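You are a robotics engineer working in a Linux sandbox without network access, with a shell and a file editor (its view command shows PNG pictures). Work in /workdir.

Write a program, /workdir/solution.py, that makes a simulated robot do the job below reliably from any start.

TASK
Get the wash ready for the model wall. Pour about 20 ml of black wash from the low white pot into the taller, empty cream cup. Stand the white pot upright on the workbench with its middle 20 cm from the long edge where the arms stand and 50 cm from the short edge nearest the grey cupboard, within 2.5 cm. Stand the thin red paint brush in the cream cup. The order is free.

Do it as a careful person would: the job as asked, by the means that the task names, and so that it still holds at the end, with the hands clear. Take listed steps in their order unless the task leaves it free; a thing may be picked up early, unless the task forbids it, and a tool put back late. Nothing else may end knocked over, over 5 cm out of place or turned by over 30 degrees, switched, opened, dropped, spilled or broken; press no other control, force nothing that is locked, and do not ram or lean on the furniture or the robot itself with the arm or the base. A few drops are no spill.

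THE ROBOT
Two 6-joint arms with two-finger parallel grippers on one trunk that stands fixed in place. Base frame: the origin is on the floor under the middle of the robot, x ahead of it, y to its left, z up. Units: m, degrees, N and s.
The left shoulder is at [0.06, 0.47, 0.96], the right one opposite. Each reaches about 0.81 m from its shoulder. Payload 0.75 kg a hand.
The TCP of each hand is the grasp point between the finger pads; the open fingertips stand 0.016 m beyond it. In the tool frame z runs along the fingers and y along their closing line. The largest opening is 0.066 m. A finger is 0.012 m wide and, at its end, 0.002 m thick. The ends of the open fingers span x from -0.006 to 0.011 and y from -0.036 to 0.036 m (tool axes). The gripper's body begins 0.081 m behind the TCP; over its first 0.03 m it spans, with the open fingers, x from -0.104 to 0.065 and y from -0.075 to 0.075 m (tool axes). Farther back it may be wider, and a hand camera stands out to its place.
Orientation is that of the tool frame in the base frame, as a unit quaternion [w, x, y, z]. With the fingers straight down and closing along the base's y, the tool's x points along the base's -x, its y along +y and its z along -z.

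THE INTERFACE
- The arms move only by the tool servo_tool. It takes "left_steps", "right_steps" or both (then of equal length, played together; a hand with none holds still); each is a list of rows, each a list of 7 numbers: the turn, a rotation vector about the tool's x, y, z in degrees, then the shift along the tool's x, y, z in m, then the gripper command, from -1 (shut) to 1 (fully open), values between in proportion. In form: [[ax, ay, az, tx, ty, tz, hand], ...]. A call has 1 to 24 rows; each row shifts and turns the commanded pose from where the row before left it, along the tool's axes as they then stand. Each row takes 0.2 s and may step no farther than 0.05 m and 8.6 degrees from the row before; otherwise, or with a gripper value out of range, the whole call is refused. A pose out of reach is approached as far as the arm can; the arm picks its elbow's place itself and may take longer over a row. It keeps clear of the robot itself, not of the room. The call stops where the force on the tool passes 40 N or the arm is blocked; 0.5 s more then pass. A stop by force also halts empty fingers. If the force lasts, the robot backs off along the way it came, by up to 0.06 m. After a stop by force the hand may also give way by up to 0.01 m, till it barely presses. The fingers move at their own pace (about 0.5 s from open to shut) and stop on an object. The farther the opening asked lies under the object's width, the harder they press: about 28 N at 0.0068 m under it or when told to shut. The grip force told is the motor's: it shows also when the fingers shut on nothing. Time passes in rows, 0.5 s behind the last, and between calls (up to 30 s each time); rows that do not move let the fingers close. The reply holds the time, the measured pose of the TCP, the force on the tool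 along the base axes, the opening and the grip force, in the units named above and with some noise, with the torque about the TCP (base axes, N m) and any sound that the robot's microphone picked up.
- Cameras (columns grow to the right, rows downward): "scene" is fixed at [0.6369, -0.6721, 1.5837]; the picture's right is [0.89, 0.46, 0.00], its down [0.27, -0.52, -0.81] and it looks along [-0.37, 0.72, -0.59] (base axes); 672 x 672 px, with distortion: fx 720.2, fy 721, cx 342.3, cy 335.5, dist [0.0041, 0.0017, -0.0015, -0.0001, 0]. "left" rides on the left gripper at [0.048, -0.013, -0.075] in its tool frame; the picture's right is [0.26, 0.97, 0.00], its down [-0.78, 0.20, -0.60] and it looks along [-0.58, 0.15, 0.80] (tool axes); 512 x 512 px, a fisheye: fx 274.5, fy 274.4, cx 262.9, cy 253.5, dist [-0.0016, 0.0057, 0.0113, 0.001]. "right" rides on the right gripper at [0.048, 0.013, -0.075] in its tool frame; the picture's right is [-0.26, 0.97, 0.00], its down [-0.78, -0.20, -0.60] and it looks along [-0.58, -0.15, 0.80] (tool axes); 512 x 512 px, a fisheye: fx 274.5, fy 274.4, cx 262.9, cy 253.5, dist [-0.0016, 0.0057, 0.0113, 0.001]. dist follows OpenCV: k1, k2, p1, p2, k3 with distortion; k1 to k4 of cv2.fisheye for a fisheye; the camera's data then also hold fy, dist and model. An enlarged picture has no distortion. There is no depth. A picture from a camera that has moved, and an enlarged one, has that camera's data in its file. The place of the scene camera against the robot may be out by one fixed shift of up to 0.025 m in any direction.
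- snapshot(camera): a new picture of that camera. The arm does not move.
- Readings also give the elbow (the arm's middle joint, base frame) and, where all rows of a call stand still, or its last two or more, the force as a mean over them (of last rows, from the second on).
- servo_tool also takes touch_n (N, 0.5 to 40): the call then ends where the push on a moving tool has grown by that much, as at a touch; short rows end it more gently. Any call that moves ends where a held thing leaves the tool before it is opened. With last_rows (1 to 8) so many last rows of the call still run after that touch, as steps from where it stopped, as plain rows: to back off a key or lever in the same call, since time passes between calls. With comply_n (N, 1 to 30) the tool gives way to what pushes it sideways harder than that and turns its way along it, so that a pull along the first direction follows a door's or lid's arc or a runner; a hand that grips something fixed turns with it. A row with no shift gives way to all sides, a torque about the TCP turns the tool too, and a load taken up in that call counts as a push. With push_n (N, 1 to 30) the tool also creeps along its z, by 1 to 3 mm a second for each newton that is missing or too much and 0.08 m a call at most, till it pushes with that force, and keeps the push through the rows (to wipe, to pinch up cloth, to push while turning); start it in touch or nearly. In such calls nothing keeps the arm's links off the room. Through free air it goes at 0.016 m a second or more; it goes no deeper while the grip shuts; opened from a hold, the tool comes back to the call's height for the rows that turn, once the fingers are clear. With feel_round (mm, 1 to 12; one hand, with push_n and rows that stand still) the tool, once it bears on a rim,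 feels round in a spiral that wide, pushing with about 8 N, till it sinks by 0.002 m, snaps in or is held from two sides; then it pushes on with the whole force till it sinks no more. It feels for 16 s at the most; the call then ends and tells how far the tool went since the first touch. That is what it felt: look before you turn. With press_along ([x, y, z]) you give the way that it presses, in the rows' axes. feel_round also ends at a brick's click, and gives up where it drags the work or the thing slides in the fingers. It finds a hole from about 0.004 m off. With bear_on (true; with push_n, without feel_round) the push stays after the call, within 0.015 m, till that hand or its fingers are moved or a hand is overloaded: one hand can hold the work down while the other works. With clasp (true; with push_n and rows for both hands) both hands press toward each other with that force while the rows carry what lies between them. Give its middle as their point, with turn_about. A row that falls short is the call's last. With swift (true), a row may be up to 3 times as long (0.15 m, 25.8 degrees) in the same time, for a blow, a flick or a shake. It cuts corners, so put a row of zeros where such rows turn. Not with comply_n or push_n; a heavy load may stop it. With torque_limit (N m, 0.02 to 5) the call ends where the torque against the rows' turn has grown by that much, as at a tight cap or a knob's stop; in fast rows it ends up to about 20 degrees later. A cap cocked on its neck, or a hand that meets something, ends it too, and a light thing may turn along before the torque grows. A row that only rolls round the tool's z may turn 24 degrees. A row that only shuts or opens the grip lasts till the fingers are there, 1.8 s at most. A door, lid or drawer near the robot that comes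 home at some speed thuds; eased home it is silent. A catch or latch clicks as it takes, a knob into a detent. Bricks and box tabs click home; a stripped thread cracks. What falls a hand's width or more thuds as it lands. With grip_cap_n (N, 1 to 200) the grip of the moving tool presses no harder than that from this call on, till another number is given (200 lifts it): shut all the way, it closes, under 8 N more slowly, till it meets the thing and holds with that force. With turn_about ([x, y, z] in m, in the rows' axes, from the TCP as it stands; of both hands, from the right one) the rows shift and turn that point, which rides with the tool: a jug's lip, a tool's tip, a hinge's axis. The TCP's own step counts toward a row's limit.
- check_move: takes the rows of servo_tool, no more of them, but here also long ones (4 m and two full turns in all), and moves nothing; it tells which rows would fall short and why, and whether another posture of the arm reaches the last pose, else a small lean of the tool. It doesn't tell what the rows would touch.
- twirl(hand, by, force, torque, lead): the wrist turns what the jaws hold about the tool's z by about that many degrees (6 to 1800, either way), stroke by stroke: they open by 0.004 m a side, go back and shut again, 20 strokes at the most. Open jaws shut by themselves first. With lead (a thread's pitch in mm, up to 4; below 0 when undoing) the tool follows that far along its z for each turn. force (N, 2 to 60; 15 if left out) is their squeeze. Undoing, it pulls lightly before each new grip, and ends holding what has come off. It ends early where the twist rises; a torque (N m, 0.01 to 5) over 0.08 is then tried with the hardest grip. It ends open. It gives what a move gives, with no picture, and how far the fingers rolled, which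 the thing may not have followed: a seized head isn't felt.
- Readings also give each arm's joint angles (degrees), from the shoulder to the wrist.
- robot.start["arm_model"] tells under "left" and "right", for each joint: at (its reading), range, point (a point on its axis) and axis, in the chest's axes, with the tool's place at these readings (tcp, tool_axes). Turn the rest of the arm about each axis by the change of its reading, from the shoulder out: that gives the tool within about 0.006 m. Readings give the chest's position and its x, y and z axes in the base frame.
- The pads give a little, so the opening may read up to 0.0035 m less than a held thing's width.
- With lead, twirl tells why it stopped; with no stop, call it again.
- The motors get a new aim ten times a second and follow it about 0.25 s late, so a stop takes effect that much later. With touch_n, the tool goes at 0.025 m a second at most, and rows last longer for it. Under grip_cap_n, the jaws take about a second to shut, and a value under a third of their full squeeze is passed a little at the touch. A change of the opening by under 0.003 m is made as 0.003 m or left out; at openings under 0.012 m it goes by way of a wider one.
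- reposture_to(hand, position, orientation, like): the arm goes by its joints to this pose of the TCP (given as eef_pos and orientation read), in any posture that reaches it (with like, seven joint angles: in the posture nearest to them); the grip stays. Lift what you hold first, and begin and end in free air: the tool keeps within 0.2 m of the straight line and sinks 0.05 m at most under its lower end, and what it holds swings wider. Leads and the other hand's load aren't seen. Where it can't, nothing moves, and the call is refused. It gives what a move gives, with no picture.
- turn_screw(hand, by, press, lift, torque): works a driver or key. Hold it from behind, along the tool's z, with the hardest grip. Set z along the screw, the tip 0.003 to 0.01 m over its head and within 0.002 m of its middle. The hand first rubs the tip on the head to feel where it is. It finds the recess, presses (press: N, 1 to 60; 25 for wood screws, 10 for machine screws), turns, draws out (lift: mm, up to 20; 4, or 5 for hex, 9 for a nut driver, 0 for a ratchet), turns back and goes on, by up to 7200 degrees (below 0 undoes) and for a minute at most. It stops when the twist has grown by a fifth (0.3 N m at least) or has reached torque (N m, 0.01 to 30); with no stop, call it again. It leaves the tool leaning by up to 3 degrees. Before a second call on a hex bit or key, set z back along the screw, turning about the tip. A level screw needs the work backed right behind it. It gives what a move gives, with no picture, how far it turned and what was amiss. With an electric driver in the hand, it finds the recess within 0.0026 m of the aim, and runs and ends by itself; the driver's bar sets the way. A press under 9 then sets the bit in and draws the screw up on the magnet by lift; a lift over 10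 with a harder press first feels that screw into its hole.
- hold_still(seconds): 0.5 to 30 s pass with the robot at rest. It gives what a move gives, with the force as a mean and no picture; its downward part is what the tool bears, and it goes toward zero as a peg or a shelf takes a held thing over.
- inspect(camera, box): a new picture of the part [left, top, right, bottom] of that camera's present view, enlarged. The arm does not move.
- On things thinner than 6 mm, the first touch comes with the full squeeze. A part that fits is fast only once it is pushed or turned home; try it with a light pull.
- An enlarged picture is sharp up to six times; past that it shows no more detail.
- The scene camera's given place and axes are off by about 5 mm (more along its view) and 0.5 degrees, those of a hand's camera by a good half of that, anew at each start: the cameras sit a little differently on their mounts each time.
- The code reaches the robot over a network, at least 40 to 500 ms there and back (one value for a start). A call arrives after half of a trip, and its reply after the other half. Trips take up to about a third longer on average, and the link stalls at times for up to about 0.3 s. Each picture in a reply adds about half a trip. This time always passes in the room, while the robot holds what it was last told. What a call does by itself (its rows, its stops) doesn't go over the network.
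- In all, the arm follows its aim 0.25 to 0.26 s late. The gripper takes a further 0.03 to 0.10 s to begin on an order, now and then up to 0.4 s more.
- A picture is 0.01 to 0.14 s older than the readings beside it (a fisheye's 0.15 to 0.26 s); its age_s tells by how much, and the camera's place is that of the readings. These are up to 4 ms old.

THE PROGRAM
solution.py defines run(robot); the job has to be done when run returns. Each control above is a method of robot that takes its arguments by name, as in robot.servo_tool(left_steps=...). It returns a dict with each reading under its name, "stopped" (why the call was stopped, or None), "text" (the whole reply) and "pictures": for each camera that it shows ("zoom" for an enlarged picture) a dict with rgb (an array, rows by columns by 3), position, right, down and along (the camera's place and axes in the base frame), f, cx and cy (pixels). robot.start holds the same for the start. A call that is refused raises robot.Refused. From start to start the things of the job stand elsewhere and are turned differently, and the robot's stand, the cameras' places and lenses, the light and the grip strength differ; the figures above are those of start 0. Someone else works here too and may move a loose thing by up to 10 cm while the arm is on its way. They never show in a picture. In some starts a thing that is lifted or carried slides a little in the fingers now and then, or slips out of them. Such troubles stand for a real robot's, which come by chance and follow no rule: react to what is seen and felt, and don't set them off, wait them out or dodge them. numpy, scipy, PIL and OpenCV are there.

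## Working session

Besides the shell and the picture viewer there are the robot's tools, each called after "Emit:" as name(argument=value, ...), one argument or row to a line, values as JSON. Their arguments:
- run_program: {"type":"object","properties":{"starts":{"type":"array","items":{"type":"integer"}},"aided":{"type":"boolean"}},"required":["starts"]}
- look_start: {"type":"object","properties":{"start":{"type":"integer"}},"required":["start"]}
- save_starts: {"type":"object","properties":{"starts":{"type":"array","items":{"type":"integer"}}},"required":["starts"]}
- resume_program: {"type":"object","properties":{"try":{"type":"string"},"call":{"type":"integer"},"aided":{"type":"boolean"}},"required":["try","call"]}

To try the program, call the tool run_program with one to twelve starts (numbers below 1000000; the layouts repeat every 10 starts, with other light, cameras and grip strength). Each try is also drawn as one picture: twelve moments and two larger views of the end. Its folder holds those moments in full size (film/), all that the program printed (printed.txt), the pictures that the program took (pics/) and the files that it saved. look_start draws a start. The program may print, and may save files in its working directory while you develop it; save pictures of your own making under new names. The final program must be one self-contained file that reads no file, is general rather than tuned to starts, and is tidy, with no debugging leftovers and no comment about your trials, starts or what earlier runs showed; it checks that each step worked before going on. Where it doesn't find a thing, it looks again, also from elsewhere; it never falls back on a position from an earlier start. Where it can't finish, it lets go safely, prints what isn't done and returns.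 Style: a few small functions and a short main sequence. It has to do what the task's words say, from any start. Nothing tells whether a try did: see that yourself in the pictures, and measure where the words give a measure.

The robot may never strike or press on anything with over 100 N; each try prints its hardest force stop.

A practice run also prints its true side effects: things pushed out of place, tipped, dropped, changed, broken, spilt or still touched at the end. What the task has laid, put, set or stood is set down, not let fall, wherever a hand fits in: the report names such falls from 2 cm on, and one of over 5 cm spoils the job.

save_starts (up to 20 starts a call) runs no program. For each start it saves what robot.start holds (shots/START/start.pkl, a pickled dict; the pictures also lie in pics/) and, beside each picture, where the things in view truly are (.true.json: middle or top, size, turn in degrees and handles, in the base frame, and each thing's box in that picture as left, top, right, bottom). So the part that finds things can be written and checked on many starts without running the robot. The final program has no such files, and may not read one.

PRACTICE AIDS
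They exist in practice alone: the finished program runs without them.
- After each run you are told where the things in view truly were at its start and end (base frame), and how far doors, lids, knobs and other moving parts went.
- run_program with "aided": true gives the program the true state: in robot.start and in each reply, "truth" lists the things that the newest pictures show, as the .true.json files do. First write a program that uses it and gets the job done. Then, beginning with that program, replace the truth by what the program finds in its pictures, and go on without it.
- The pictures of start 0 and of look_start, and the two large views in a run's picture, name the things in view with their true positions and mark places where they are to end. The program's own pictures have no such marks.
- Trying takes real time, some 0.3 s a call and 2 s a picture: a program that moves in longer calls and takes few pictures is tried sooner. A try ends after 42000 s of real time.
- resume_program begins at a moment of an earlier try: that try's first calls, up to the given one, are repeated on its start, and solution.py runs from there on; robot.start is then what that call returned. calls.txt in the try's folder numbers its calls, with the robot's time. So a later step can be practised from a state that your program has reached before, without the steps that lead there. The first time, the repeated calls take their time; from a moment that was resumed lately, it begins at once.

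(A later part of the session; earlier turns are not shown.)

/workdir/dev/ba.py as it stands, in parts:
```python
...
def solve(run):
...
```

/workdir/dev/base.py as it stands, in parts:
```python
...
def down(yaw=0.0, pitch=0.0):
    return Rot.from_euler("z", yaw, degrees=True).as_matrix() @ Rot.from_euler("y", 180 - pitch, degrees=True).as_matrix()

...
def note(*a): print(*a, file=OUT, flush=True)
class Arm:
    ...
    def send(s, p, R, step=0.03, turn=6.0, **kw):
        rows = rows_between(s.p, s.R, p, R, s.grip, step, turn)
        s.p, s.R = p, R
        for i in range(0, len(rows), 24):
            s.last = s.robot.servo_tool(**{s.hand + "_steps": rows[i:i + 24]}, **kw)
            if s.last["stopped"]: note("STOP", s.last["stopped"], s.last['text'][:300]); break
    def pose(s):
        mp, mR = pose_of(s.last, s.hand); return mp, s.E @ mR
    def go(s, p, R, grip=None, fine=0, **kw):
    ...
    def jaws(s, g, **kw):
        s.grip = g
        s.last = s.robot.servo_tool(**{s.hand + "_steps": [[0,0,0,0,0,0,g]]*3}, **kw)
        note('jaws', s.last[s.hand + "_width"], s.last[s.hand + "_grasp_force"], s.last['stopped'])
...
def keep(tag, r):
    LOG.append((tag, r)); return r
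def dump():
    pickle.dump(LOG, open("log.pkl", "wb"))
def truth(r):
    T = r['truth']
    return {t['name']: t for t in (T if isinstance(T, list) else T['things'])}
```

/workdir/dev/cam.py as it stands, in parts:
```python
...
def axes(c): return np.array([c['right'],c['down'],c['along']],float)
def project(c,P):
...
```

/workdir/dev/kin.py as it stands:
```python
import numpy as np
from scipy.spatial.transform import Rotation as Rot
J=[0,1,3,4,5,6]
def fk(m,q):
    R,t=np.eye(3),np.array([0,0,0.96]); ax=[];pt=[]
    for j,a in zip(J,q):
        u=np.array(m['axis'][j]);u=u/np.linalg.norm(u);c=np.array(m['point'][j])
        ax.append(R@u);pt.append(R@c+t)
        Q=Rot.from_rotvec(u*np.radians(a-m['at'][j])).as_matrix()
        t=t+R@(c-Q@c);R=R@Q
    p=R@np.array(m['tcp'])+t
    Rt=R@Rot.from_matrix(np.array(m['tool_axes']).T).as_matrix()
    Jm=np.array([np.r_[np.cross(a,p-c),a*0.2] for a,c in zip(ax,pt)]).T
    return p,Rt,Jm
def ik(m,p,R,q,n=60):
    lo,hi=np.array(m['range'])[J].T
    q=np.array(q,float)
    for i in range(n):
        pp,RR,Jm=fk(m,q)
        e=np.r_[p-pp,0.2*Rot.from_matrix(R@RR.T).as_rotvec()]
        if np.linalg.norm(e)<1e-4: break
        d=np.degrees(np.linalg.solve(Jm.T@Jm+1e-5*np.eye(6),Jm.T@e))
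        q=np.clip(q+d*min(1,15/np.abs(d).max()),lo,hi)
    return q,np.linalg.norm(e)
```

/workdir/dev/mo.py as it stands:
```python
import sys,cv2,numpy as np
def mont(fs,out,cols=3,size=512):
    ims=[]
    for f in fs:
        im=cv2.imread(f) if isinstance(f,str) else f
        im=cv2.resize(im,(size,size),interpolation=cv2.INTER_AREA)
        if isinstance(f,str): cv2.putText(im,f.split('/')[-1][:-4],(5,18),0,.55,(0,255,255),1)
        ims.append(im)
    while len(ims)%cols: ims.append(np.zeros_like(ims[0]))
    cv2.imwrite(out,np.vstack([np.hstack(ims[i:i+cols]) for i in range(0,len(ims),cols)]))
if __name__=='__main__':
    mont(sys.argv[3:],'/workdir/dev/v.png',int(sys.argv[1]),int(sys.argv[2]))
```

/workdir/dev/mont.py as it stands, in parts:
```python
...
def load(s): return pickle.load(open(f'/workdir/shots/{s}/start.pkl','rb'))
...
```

View /workdir/dev/v.png

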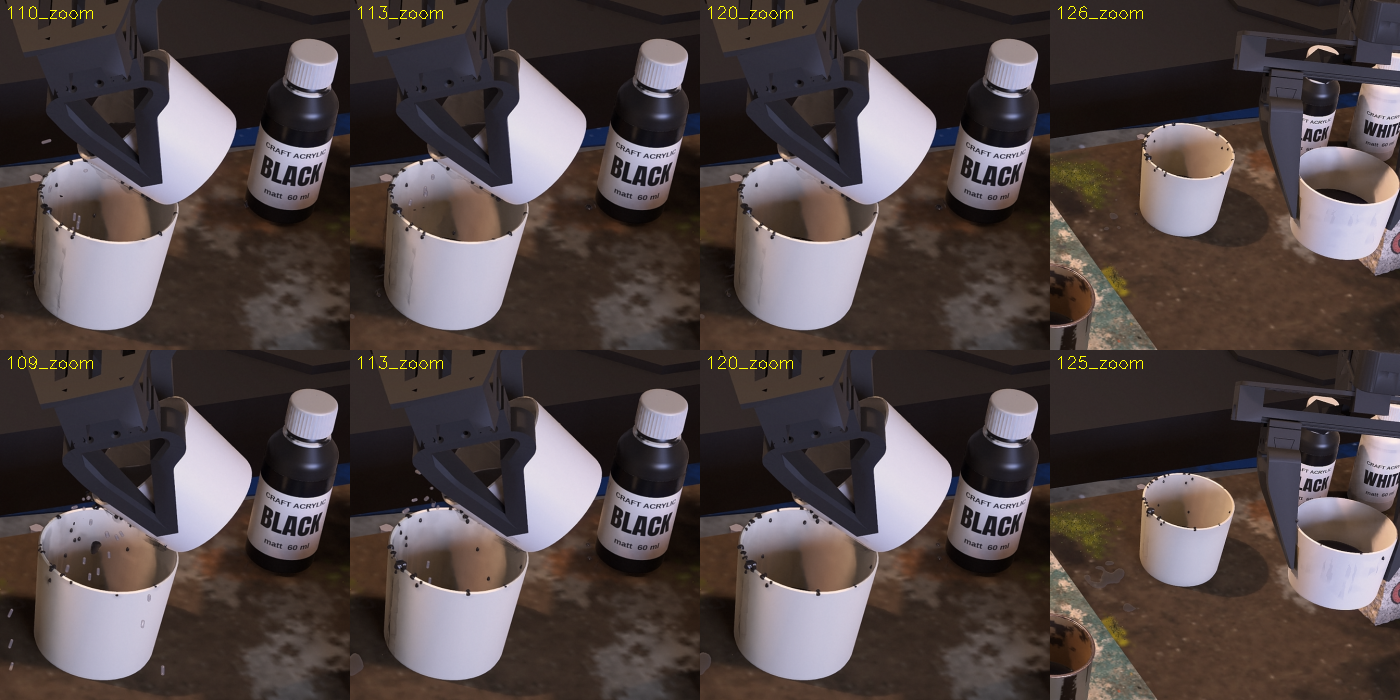

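```bash
cd /workdir && sed -i 's/            if s.last\["stopped"\]: note("STOP"/            keep("cmd", (s.hand, p, R, s.last[s.hand + "_joint angles"], i + 24 >= len(rows), s.last[s.hand + "_ft_force"]))\n&/' dev/base.py && cat dev/base.py dev/cam.py dev/kin.py > solution.py; cat >> solution.py <<'E'
def run(robot):
    keep('start', robot.start)
    T = truth(robot.start)
    L, A = Arm(robot, 'left'), Arm(robot, 'right')
    A.E = Rot.from_rotvec([1,1.4,0],degrees=True).as_matrix()
    sc = robot.start['pictures']['scene']
    def zoom(P, half=0.09):
        u = project(sc, np.array(P)+[.022,.004,.006]); h = half*sc['f']/np.linalg.norm(P-sc['position'])
        r = keep('zoom', robot.inspect(camera='scene', box=[int(v) for v in np.clip(np.r_[u-h,u+h],0,671)]))
        t = truth(r); note([{a:b for a,b in t.get(k,{}).items() if a not in('size','box')} for k in ('red paint brush','mixing cup')])
    b = np.array(T['red paint brush']['centre'])
    cup = np.array(T['mixing cup']['centre']); cup[2] = 0.92
    L.go([.3,.4,1.15],down())
    R = down(-89); g = b+[-.003,-.025,0]; g[2]=.863+.016
    A.go(g+[0,0,.1], R, grip=0)
    A.go(g+[0,0,.03], R, fine=3)
    keep('right', robot.snapshot(camera='right'))
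    for dz in (.02,.012,.008,.004,0,-.004,-.008): A.go(g+[0,0,dz], R, fine=0, step=.004)
    keep('right', robot.snapshot(camera='right')); zoom(g)
    A.go(g+[0,0,.001], R, fine=0, step=.004)
    A.jaws(-1); zoom(g)
    A.go(g+[0,0,.06], R, step=.01)
    keep('right', robot.snapshot(camera='right')); zoom(g+[0,0,.05],.13)
    A.go(g+[0,0,.22], R)
    yaw = np.degrees(np.arctan2(cup[1]+.47, cup[0]-.06)); f = down(yaw,90)[:,2]
    A.go([.33,-.15,1.1], down(yaw-60,0))
    A.go([.33,-.1,1.1], down(yaw,30))
    A.go(cup+[0,0,.16], down(yaw,90), fine=2); zoom(cup+[0,0,.08],.15)
    keep('right', robot.snapshot(camera='right'))
    def at(lean, tip):
        R = down(yaw, 90+lean); return tip - .115*R[:,0], R
    A.go(*at(15, cup+[0,0,.01]), fine=2)
    A.go(*at(30, cup+.018*f+[0,0,-.045]), fine=2, step=.006, turn=2); zoom(cup+[0,0,.03],.12)
    A.go(*at(35, cup+.02*f+[0,0,-.052]), fine=2, step=.004, turn=2); zoom(cup+[0,0,.03],.12)
    keep('right', robot.snapshot(camera='right'))
    A.jaws(-.5); zoom(cup+[0,0,.03],.12)
    A.jaws(0); zoom(cup+[0,0,.03],.12)
    p,R = A.pose()
    A.go(p-.1*f, down(yaw,100), step=.01); zoom(cup+[0,0,.03],.12)
    A.go([.35,-.3,1.1], down(45,45)); robot.hold_still(seconds=10); zoom(cup+[0,0,.03],.12)
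    rng=np.random.default_rng(0)
    for arm,c,yw in ((L,[.45,.35,1.1],-15),(A,[.42,-.3,1.1],25)):
        p=np.array(c);R=down(yw,40)
        for i in range(50):
            s=rng.choice([.004,.012,.05])
            if i%10==0: p=np.array(c)+rng.uniform(-1,1,3)*[.15,.08,.03];R=down(yw,rng.uniform(30,70))
            else: p=p+rng.uniform(-1,1,3)*s*[1,1,.5];R=Rot.from_rotvec(rng.uniform(-1,1,3)*s*3).as_matrix()@R
            p[2]=max(p[2],1.05)
            arm.go(p,R,step=rng.choice([.004,.03]))
    dump()
E
```

```text
(no output)
```

Emit:
run_program(
  starts=[4],
  aided=true,
)

```text
start 4: the program ran to its end; ended at 277 s after 155 calls; force stops 2, the hardest at 40 N; side effects: wall tipped; wall/end was pushed out of place; wall was pushed out of place; wall/end came off; wall is still touched; red brush was dropped, not set down; picture: runs/009_start4/film.png
truly, at the start (base frame, m): wash pot middle [0.655, 0.2, 0.883], turned -74.0 degrees; mixing cup middle [0.391, 0.174, 0.89], turned -106.0 degrees; workbench top [0.7, -0.14, 0.86], turned 90.0 degrees; red paint brush middle [0.309, -0.182, 0.867], turned 91.0 degrees; lid middle [0.35, 0.3, 0.953], turned 65.0 degrees; lid middle [0.358, 0.358, 0.953], turned 77.0 degrees; lid middle [0.35, 0.416, 0.953], turned 89.0 degrees; black paint bottle middle [0.35, 0.3, 0.909], turned 65.0 degrees; white paint bottle middle [0.358, 0.358, 0.909], turned 77.0 degrees; lid middle [0.358, 0.474, 0.953], turned 101.0 degrees; grey paint bottle middle [0.35, 0.416, 0.909], turned 89.0 degrees; dryer speed switch middle [0.437, -0.426, 0.91], slid to 0.0 (shut 0.0, open 0.02); small model wall middle [0.47, 0.33, 0.889], turned -84.0 degrees; umber paint bottle middle [0.358, 0.474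, 0.909], turned 101.0 degrees; dryer heat switch middle [0.431, -0.374, 0.902], slid to 0.01 (shut 0.0, open 0.02); lid middle [0.35, 0.532, 0.953], turned 113.0 degrees
truly, at the end (base frame, m): wash pot middle [0.655, 0.2, 0.883], turned -74.0 degrees; mixing cup middle [0.391, 0.174, 0.89], turned -106.0 degrees; workbench top [0.7, -0.14, 0.86], turned 90.0 degrees; red paint brush middle [0.316, 0.028, 0.867], turned 74.0 degrees; model wall middle [0.316, -0.224, 0.881], turned 123.0 degrees; cracked wall end middle [0.51, -0.186, 0.881], turned 133.0 degrees; craft mat middle [0.512, -0.205, 0.861], turned 90.0 degrees; green paint brush middle [0.523, -0.179, 0.866], turned 57.0 degrees; square palette middle [0.432, -0.046, 0.864], turned 92.0 degrees; dryer heat switch middle [0.432, -0.375, 0.902], slid to 0.01 (shut 0.0, open 0.02); long palette middle [0.393, 0.033, 0.864], turned 90.0 degrees; water spray bottle trigger middle [0.567, 0.605, 1.04], turned to -0.0 degrees (shut 0.0, open 20.0); rinse tin middle [0.529, 0.014, 0.901], turned 90.0 degrees; lid middle [0.358, 0.358, 0.953], turned 77.0 degrees; lid middle [0.35, 0.416, 0.953], turned 89.0 degrees; bare foam block middle [0.51, 0.47, 0.892], turned -102.0 degrees
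truly, parts that move: dryer speed switch slides from 0 (shut) to 20 (open) mm: 0 at the start, 0 to 0 on the way, 0 at the end; dryer heat switch slides from 0 (shut) to 20 (open) mm: 10 at the start, 10 to 10 on the way, 10 at the end; water spray bottle trigger turns from 0 (shut) to 20 (open) degrees: -0 at the start, -0 to -0 on the way, -0 at the end
```

```bash
cd /workdir/runs/009_start4; head -52 notes.txt | sed "s/{'name': 'mixing cup', 'centre'://; s/\[{'name': 'red paint brush', //; s/'yaw': -106.*//" | cut -c1-180; grep -c STOP notes.txt; cd pics; python3 /workdir/dev/mo.py 4 350 $(ls *.png | grep -v ^000 | sed -n '2,3p;5,8p;10,12p;13,15p')
```

```text
left 0 t 1.8 aim [0.3  0.4  1.15] err [ 3.4 -2.2 -2.5] [-0.   0.6 -0. ] F [11.9, -4.1, 7.9] w 0.0659 0.0 q [16.4, -17.3, 0.0, 91.2, 0.2, 106.7, 16.3]
right 0 t 5.6 aim [ 0.306 -0.207  0.979] err [-4.5 -3.8  1.2] [-0.6  0.1  0.1] F [-8.7, -11.4, -2.6] w 0.0329 0.0 q [48.1, 1.2, 0.0, 104.1, -2.0, 75.0, 137.5]
right 0 t 7.2 aim [ 0.306 -0.207  0.909] err [-1.9  2.   6.1] [ 0.2 -0.4  0.1] F [1.2, 1.4, 6.6] w 0.0329 0.1 q [48.4, 6.2, 0.0, 111.1, -2.0, 62.2, 138.2]
right 1 t 8.3 aim [ 0.306 -0.207  0.909] err [-0.8  1.  -1. ] [-0.1 -0.1 -0. ] F [-3.0, -2.3, 2.2] w 0.0329 0.1 q [48.2, 7.1, 0.0, 111.4, -2.2, 61.4, 138.1]
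right 0 t 10.1 aim [ 0.306 -0.207  0.899] err [0.9 2.3 4.8] [ 0.1 -0.5  0.1] F [0.5, 1.4, 7.6] w 0.0329 0.0 q [48.2, 7.5, 0.0, 111.7, -2.3, 60.2, 138.1]
right 0 t 11.6 aim [ 0.306 -0.207  0.891] err [1.4 3.  4.7] [ 0.1 -0.5  0.1] F [1.8, 1.8, 7.3] w 0.0329 0.0 q [48.2, 8.4, 0.0, 112.2, -2.4, 58.8, 138.1]
right 0 t 12.9 aim [ 0.306 -0.207  0.887] err [1.3 2.2 3.9] [ 0.  -0.6  0.2] F [1.1, 2.6, 7.0] w 0.0329 0.1 q [48.1, 8.8, 0.0, 112.7, -2.4, 57.9, 138.1]
right 0 t 14.2 aim [ 0.306 -0.207  0.883] err [0.9 1.3 4.3] [ 0.  -0.6  0.2] F [1.2, 1.5, 6.5] w 0.0329 0.1 q [48.1, 9.0, 0.0, 113.2, -2.4, 57.1, 138.1]
right 0 t 15.5 aim [ 0.306 -0.207  0.879] err [1.5 1.3 4.3] [ 0.  -0.6  0.1] F [1.4, 2.0, 6.8] w 0.0329 0.0 q [48.0, 9.5, 0.0, 113.5, -2.4, 56.5, 138.1]
right 0 t 16.8 aim [ 0.306 -0.207  0.875] err [1.4 1.4 4.6] [ 0.  -0.6  0.2] F [0.5, 2.0, 8.0] w 0.0329 0.3 q [48.0, 9.9, 0.0, 113.8, -2.5, 55.7, 138.1]
right 0 t 18.0 aim [ 0.306 -0.207  0.871] err [1.9 1.4 8.5] [ 0.1 -0.6  0.2] F [-0.2, -0.1, 19.8] w 0.0337 2.2 q [48.0, 9.9, 0.0, 113.8, -2.5, 55.6, 138.1]
'centre': [0.309, -0.182, 0.867], 'yaw': 91.0, 'tilt': 9, 'foot_top_z': [0.86, 0.874]},  [0.391, 0.174, 0.89], 
right 0 t 20.7 aim [ 0.306 -0.207  0.88 ] err [ 1.2  0.6 -0.7] [-0.  -0.3 -0. ] F [-2.9, -1.0, -2.5] w 0.0329 0.1 q [48.0, 9.8, 0.0, 113.8, -2.4, 55.9, 138.2]
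jaws 0.0059 31.2 None
'centre': [0.307, -0.182, 0.867], 'yaw': 90.0, 'tilt': 10, 'foot_top_z': [0.86, 0.874]},  [0.391, 0.174, 0.89], 
right 0 t 24.9 aim [ 0.306 -0.207  0.939] err [ -1.6  -4.3 -13.4] [-1.9  0.9  0. ] F [1.1, 0.2, -9.9] w 0.0059 30.8 q [47.9, 5.9, 0.0, 109.1, -2.5, 66.7, 137.9]
'centre': [0.304, -0.185, 0.913], 'yaw': 90.0, 'tilt': 9, 'foot_top_z': [0.908, 0.918]},  [0.391, 0.174, 0.89], 
right 0 t 28.1 aim [ 0.306 -0.207  1.099] err [  0.4   1.7 -13.3] [-1.6  0.7 -0.2] F [-0.4, -1.5, -8.7] w 0.0059 31.2 q [48.3, 1.6, 0.0, 83.3, -2.3, 96.5, 137.3]
right 0 t 32.1 aim [ 0.33 -0.15  1.1 ] err [-1.2 -3.8 -1.4] [-0.5 -0.1 -0.5] F [-11.6, -15.9, -12.1] w 0.0059 31.2 q [50.6, 12.1, 0.0, 66.9, -2.1, 101.1, 47.9]
right 0 t 35.4 aim [ 0.33 -0.1   1.1 ] err [  2.5   2.6 -13.1] [-1.9  0.8  0.3] F [10.0, 15.8, 6.8] w 0.0059 30.8 q [52.4, 1.8, 0.0, 87.1, 3.7, 63.5, -12.0]
right 0 t 38.5 aim [0.391 0.174 1.08 ] err [-13.6 -66.8   0.6] [-14.1   6.8  -0.3] F [-11.2, -11.2, 3.9] w 0.0059 30.9 q [60.9, 23.9, 0.0, 80.5, 36.7, 1.7, -39.2]
right 1 t 39.6 aim [0.391 0.174 1.08 ] err [-13.2 -65.6   1.1] [-13.9   6.7  -0.2] F [-11.5, -12.4, 3.8] w 0.0059 30.9 q [60.9, 24.2, 0.0, 80.2, 38.5, 1.7, -41.0]
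right 2 t 40.7 aim [0.391 0.174 1.08 ] err [-13.  -64.5   0.2] [-13.8   6.6  -0.1] F [-10.2, -11.3, 4.9] w 0.0059 30.9 q [60.9, 24.4, 0.0, 80.0, 41.3, 1.7, -43.8]
'centre': [0.385, 0.11, 1.048], 'yaw': -114.0, 'tilt': 72, 'foot_top_z': [0.962, 1.135]},  [0.391, 0.174, 0.89], 
right 0 t 42.8 aim [0.3774 0.1475 1.0411] err [  0.6 -37.9  39.2] [-27.2  13.6  -0.2] F [-11.2, -11.0, 5.9] w 0.0059 30.9 q [60.9, 24.4, 0.0, 80.0, 41.3, 1.7, -43.9]
right 1 t 44.0 aim [0.3774 0.1475 1.0411] err [  0.6 -37.9  39.2] [-27.2  13.6  -0.2] F [-10.6, -11.7, 4.2] w 0.0059 31.1 q [60.9, 24.4, 0.0, 80.0, 41.3, 1.7, -43.9]
right 2 t 45.1 aim [0.3774 0.1475 1.0411] err [  0.6 -37.9  39.2] [-27.2  13.6  -0.2] F [-11.5, -12.1, 3.8] w 0.0059 31.1 q [60.9, 24.4, 0.0, 80.0, 41.3, 1.7, -43.9]
right 0 t 46.5 aim [0.3729 0.1389 0.9746] err [  4.9 -28.7 107. ] [-40.2  20.4  -0.5] F [-8.2, -8.8, 4.1] w 0.0059 31.2 q [61.0, 24.4, 0.0, 80.0, 42.8, 1.2, -45.2]
right 1 t 47.6 aim [0.3729 0.1389 0.9746] err [  4.9 -28.6 107.1] [-40.   20.3  -0.4] F [-8.3, -8.4, 4.4] w 0.0059 30.6 q [61.0, 24.4, 0.0, 80.0, 43.3, 1.2, -45.7]
right 2 t 48.7 aim [0.3729 0.1389 0.9746] err [  4.8 -28.6 107.2] [-40.   20.3  -0.4] F [-9.9, -9.6, 2.4] w 0.0059 30.9 q [61.1, 24.4, 0.0, 80.0, 44.3, 1.2, -46.7]
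'centre': [0.385, 0.111, 1.05], 'yaw': -114.0, 'tilt': 72, 'foot_top_z': [0.963, 1.137]},  [0.391, 0.174, 0.89], 
right 0 t 51.0 aim [0.37   0.1331 0.9622] err [ 10.  -18.2 126.9] [-43.3  21.8  -0.6] F [-10.9, -10.5, 5.9] w 0.0059 31.0 q [61.1, 25.1, 0.0, 78.3, 49.4, 0.8, -52.0]
right 1 t 55.7 aim [0.37   0.1331 0.9622] err [  9.2  -6.5 179.2] [-23.4  14.1   0.5] F [-7.6, -18.1, 0.2] w 0.0059 31.2 q [61.4, 27.3, 0.0, 78.9, -3.4, -23.6, 3.4]
right 2 t 64.5 aim [0.37   0.1331 0.9622] err [ 33.2  58.8 297.1] [-3.8  6.   0.3] F [-9.7, -8.6, -0.3] w 0.0059 30.9 q [62.8, 57.5, 0.0, 14.5, 4.6, -10.6, -2.9]
'centre': [0.421, 0.211, 1.238], 'yaw': 68.0, 'tilt': 116, 'foot_top_z': [1.155, 1.321]},  [0.391, 0.174, 0.89], 
jaws 0.017 0.0 None
'centre': [0.318, 0.028, 0.867], 'yaw': 74.0, 'tilt': 170, 'foot_top_z': [0.86, 0.874]},  [0.391, 0.174, 0.89], 
jaws 0.0329 0.0 None
'centre': [0.316, 0.029, 0.867], 'yaw': 74.0, 'tilt': 140, 'foot_top_z': [0.859, 0.875]},  [0.391, 0.174, 0.89], 
STOP stopped in row 5 (right hand): the force on the tool passed its limit at 40 N (the readings are from after the stop); the commanded pose is now the measured one clock: 73.4
left_eef_pos: [0.3029, 0.3984, 1.1475]
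left_orientation: [-0.005, 0.0, 1.0, 0.0]
left_ft_force: [-0.4, -0.7, -0.8]
left_moment: [-0.07, -0.27, -0.01]
left_width: 0.0659
left_grasp_force: 0.0
left_joint angles: [16.2, -17.4, 0.0, 91.3, 0.2, 106.7, 16.3]
left_elbow: [0.0282, 0.479, 1.2639]
right 0 t 73.4 aim [0.3569 0.1018 1.263 ] err [ 49.6  93.7 -60.9] [20.  -5.9 -0.5] F [-12.7, -24.1, -5.1] w 0.0329 0.2 q [62.7, 54.2, 0.0, 33.1, 1.8, -27.5, 0.4]
'centre': [0.316, 0.029, 0.867], 'yaw': 74.0, 'tilt': 140, 'foot_top_z': [0.859, 0.875]},  [0.391, 0.174, 0.89], 
right 0 t 77.9 aim [ 0.35 -0.3   1.1 ] err [  73.6  190.3 -165.2] [23.5 -7.1  0.1] F [8.0, 13.5, 4.5] w 0.034 3.5 q [41.0, 14.2, 0.0, 124.5, -21.2, -27.5, 25.3]
'centre': [0.316, 0.029, 0.867], 'yaw': 74.0, 'tilt': 140, 'foot_top_z': [0.859, 0.875]},  [0.391, 0.174, 0.89], 
2
```

View /workdir/dev/v.png

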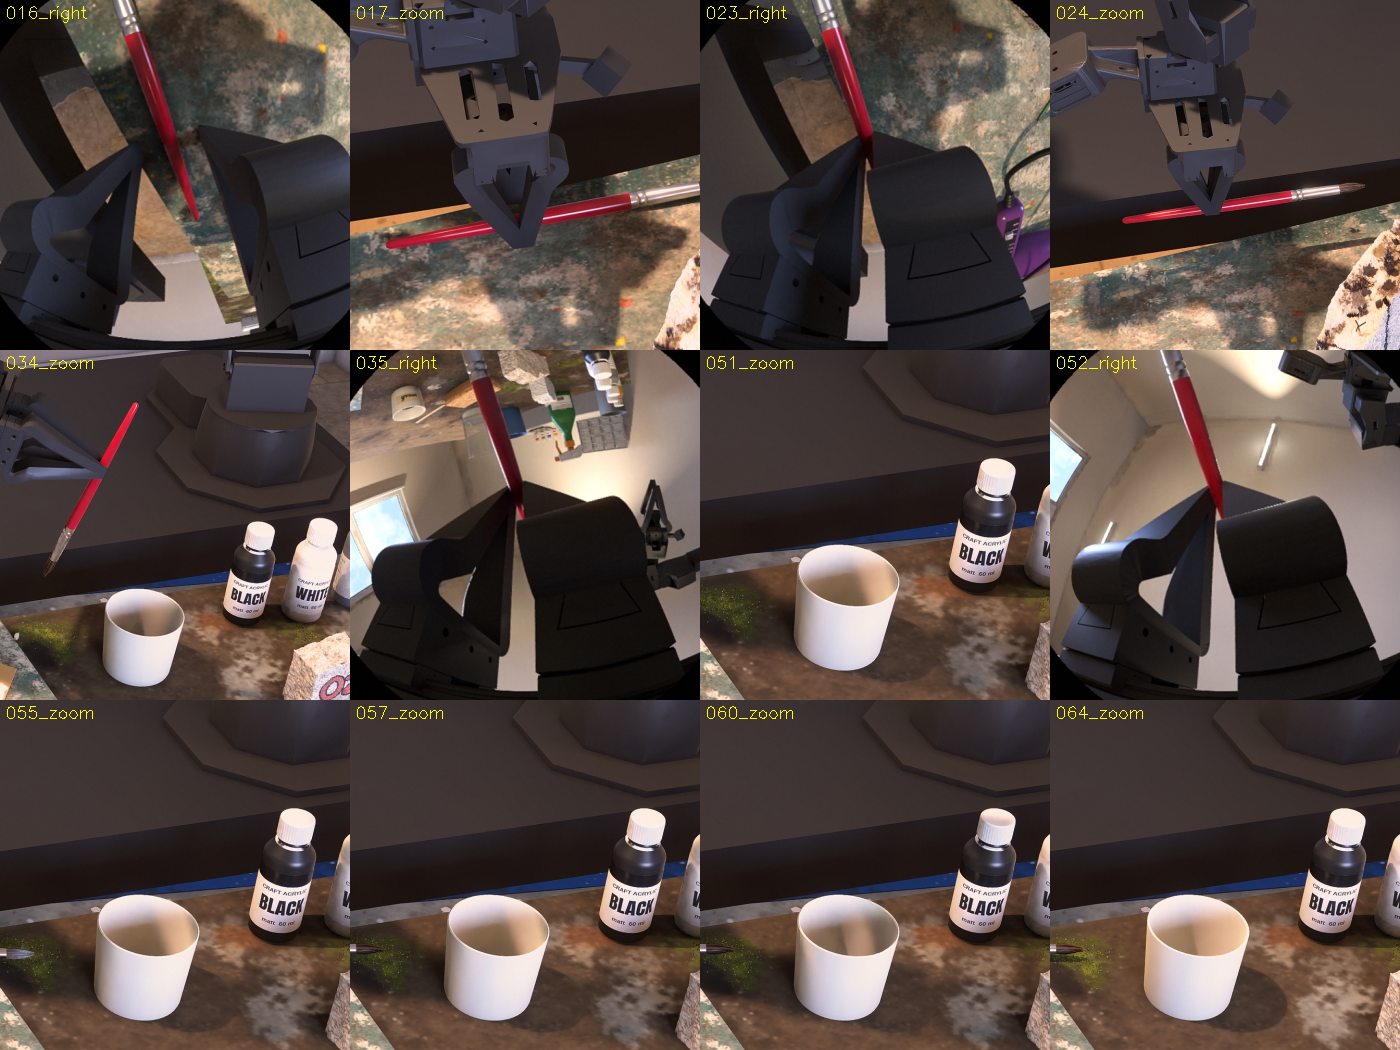

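```bash
cd /workdir && cat > dev/fric.py <<'E'
import sys,pickle; sys.path.insert(0,'/workdir/dev')
from kin import *
np.set_printoptions(suppress=True,linewidth=200,precision=2)
log=pickle.load(open('runs/009_start4/log.pkl','rb'))
st=log[0][1]
for hand in('left','right'):
    m=st['arm_model'][hand];D=[];prev=np.array(m['at'])[J]
    C=[r for t,r in log if t=='cmd' and r[0]==hand and r[4]]
    if hand=='right': C=C[:15]
    for h,p,R,q,_,F in C:
        q=np.array(q)[J];qc,e=ik(m,p,R,q);D.append((qc,q,q-prev));prev=q
    qc,q,dq=map(np.array,zip(*D))
    for j in range(6):
        e=(q-qc)[:,j]
        print(hand,j,' '.join(f'{n}: {e[s].mean():.2f}+-{e[s].std():.2f} ({s.sum()})' for n,s in(('up big',dq[:,j]>2),('up small',(dq[:,j]>.25)&(dq[:,j]<=2)),('dn small',(dq[:,j]<-.25)&(dq[:,j]>=-2)),('dn big',dq[:,j]<-2)) if s.any()))
log=pickle.load(open('runs/006_start4/log.pkl','rb'))
from scipy.spatial.transform import Rotation as Rot
for t,r in log:
    if t=='read':
        p,R,_=fk(st['arm_model']['left'],np.array(r['left_joint angles'])[J]);w,x,y,z=r['left_orientation']
        print((p-r['left_eef_pos'])*1000,np.degrees((Rot.from_matrix(R)*Rot.from_quat([x,y,z,w]).inv()).as_rotvec()))
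E
python3 dev/fric.py
```

```text
left 0 up big: -0.69+-0.96 (11) up small: -0.10+-0.83 (8) dn small: 0.43+-1.06 (14) dn big: 0.51+-0.72 (13)
left 1 up big: 0.33+-0.14 (11) up small: 0.55+-0.36 (8) dn small: 2.10+-0.13 (5) dn big: 1.45+-0.62 (9)
left 2 up big: -0.54+-0.31 (11) up small: -2.83+-2.77 (5) dn small: -0.53+-2.11 (7) dn big: 0.01+-1.61 (12)
left 3 up big: -7.76+-26.37 (18) up small: -0.31+-0.42 (7) dn small: -3.70+-11.50 (10) dn big: 2.54+-5.38 (10)
left 4 up big: -0.51+-0.83 (14) up small: -0.35+-0.49 (10) dn small: 0.80+-0.85 (8) dn big: 0.26+-0.34 (13)
left 5 up big: -2.04+-5.14 (11) up small: 0.33+-0.36 (7) dn small: 6.27+-14.42 (8) dn big: 7.86+-26.88 (20)
right 0 up big: 0.11+-0.16 (2) up small: 0.39+-0.17 (3)
right 1 up big: -0.70+-0.05 (3) up small: -0.28+-0.08 (6) dn big: 1.46+-0.24 (3)
right 2 up big: 0.08+-0.51 (3) up small: -0.51+-0.17 (7) dn big: 1.11+-0.21 (3)
right 3 up big: -0.50+-0.00 (1) dn small: -0.25+-0.00 (1)
right 4 up big: -0.52+-0.18 (3) up small: -0.31+-0.00 (1) dn small: 0.44+-0.07 (7) dn big: 0.52+-0.12 (3)
right 5 up big: 0.25+-0.00 (1) up small: 0.50+-0.00 (1) dn small: 0.56+-0.16 (2) dn big: 0.21+-0.24 (2)
[-0.49 -0.21 -0.42] [0.01 0.09 0.01]
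[-0.14 -0.21  0.01] [-0.04  0.    0.01]
[-0.15 -0.15  0.1 ] [ 0.07 -0.05 -0.  ]
[0.25 0.42 0.49] [-0.05 -0.06 -0.02]
[0.25 0.42 0.49] [-0.05 -0.06 -0.02]
```

```bash
cd /workdir && cat > dev/errm.py <<'E'
import sys,pickle; sys.path.insert(0,'/workdir/dev')
from kin import *
from cam import *
np.set_printoptions(suppress=True,linewidth=200,precision=2)
for run in('003_start4','003_start1','003_start19'):
    V,x=pickle.load(open(f'runs/{run}/ba.pkl','rb'));st=pickle.load(open(f'runs/{run}/log.pkl','rb'))[0][1]
    for hand in('left','right'):
        m=st['arm_model'][hand];q=np.array(m['at'])[J];p0,R0,_=fk(m,q);c0=st['pictures'][hand]
        A=[];b=[];A2=[];b2=[];A3=[]
        for (t,r,c),e in zip(V,x):
            if t!=hand: continue
            Q=axes(c).T@axes(c0);Rt=Q@R0;p=c['position']+Q@(p0-c0['position'])
            q,_=ik(m,p,Rt,q,200);Jm=fk(m,q)[2]
            A.append(Jm[3:]*5);b.append(np.degrees(e[3:]))
            et=c['position']+e[:3]+Rot.from_rotvec(e[3:]).apply(p-c['position'])-p
            A2.append(np.c_[np.eye(3),Rt]);b2.append(et*1000);A3.append(Jm[:3]*17.45)
        A,b,A2,b2,A3=np.vstack(A),np.concatenate(b),np.vstack(A2),np.concatenate(b2),np.vstack(A3)
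        def fit(A,b,sig,n):
            s=np.linalg.solve(A.T@A/n**2+np.diag(1/np.array(sig,float)**2),A.T@b/n**2);return s,np.round((A@s-b).std(),2)
        print(run,hand,'rot',*fit(A,b,[1,1,1,3,3,3],.3),'pos',*fit(A2,b2,[5]*6,1.5),'+J',*fit(np.c_[A2,A3],b2,[5]*6+[1]*6,1.5))
ims=[]
for s in range(20):
    d=pickle.load(open(f'shots/{s}/start.pkl','rb'));im=d['pictures']['left']['rgb'][150:270,130:390,::-1]
    im=(255*(im/255.)**.5).astype(np.uint8).copy();cv2.drawMarker(im,(50,24),(0,0,255),0,8);cv2.drawMarker(im,(224,68),(0,0,255),0,8);ims.append(im)
cv2.imwrite('dev/v.png',np.vstack([np.hstack(ims[i:i+5]) for i in range(0,20,5)]))
E
python3 dev/errm.py
```

```text
003_start4 left rot [ 0.6  -0.1  -0.1  -3.07  0.32 -1.39] 0.33 pos [-1.58 -0.8  -6.83 -2.61  0.3  -6.93] 1.5 +J [-2.22 -3.45 -0.19 -3.04  0.53 -6.41  0.19  0.54  0.41 -1.22  0.19  0.  ] 1.14
003_start4 right rot [-0.06 -0.12 -0.12  1.46  0.77 -0.32] 0.27 pos [ 0.97  3.2  -6.35 -2.67  4.2   0.07] 1.14 +J [ 3.01  2.21 -6.33 -2.79  4.3   0.87 -0.07  0.06 -0.29  0.82  0.54 -0.  ] 0.99
003_start1 left rot [ 0.22 -0.17 -0.17  1.22 -1.11  1.21] 0.15 pos [-1.79 -6.21 -4.22 -1.88  6.76 -1.22] 1.7 +J [-1.99 -2.32 -0.87 -1.67  6.57  0.54 -0.12  0.32 -0.15  1.45 -0.18  0.  ] 1.19
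003_start1 right rot [ 0.46  0.    0.   -1.78  0.67 -1.44] 0.11 pos [ 0.74 -3.33 -2.23 -3.79  0.32  3.29] 0.55 +J [-0.25 -0.57 -3.03 -3.83  0.4   2.3  -0.19 -0.07  0.15 -0.34  0.2   0.  ] 0.5
003_start19 left rot [-1.45 -0.44 -0.44  1.12  2.92  3.74] 0.45 pos [ 0.4  -0.34 -3.56  0.83  2.46  0.31] 3.13 +J [ 3.16 -3.7   0.02 -2.15  3.01  0.33 -0.8   0.27  0.18  1.71  2.11  0.  ] 1.15
003_start19 right rot [ 1.06 -0.98 -0.98 -1.38 -1.47 -0.91] 0.25 pos [-1.96  6.84 -6.43 -1.63 -0.47 -6.41] 2.05 +J [-4.54 -2.97 -8.63 -1.35 -0.65 -1.32  0.82  0.1  -1.4  -0.47 -1.17  0.  ] 1.15
```

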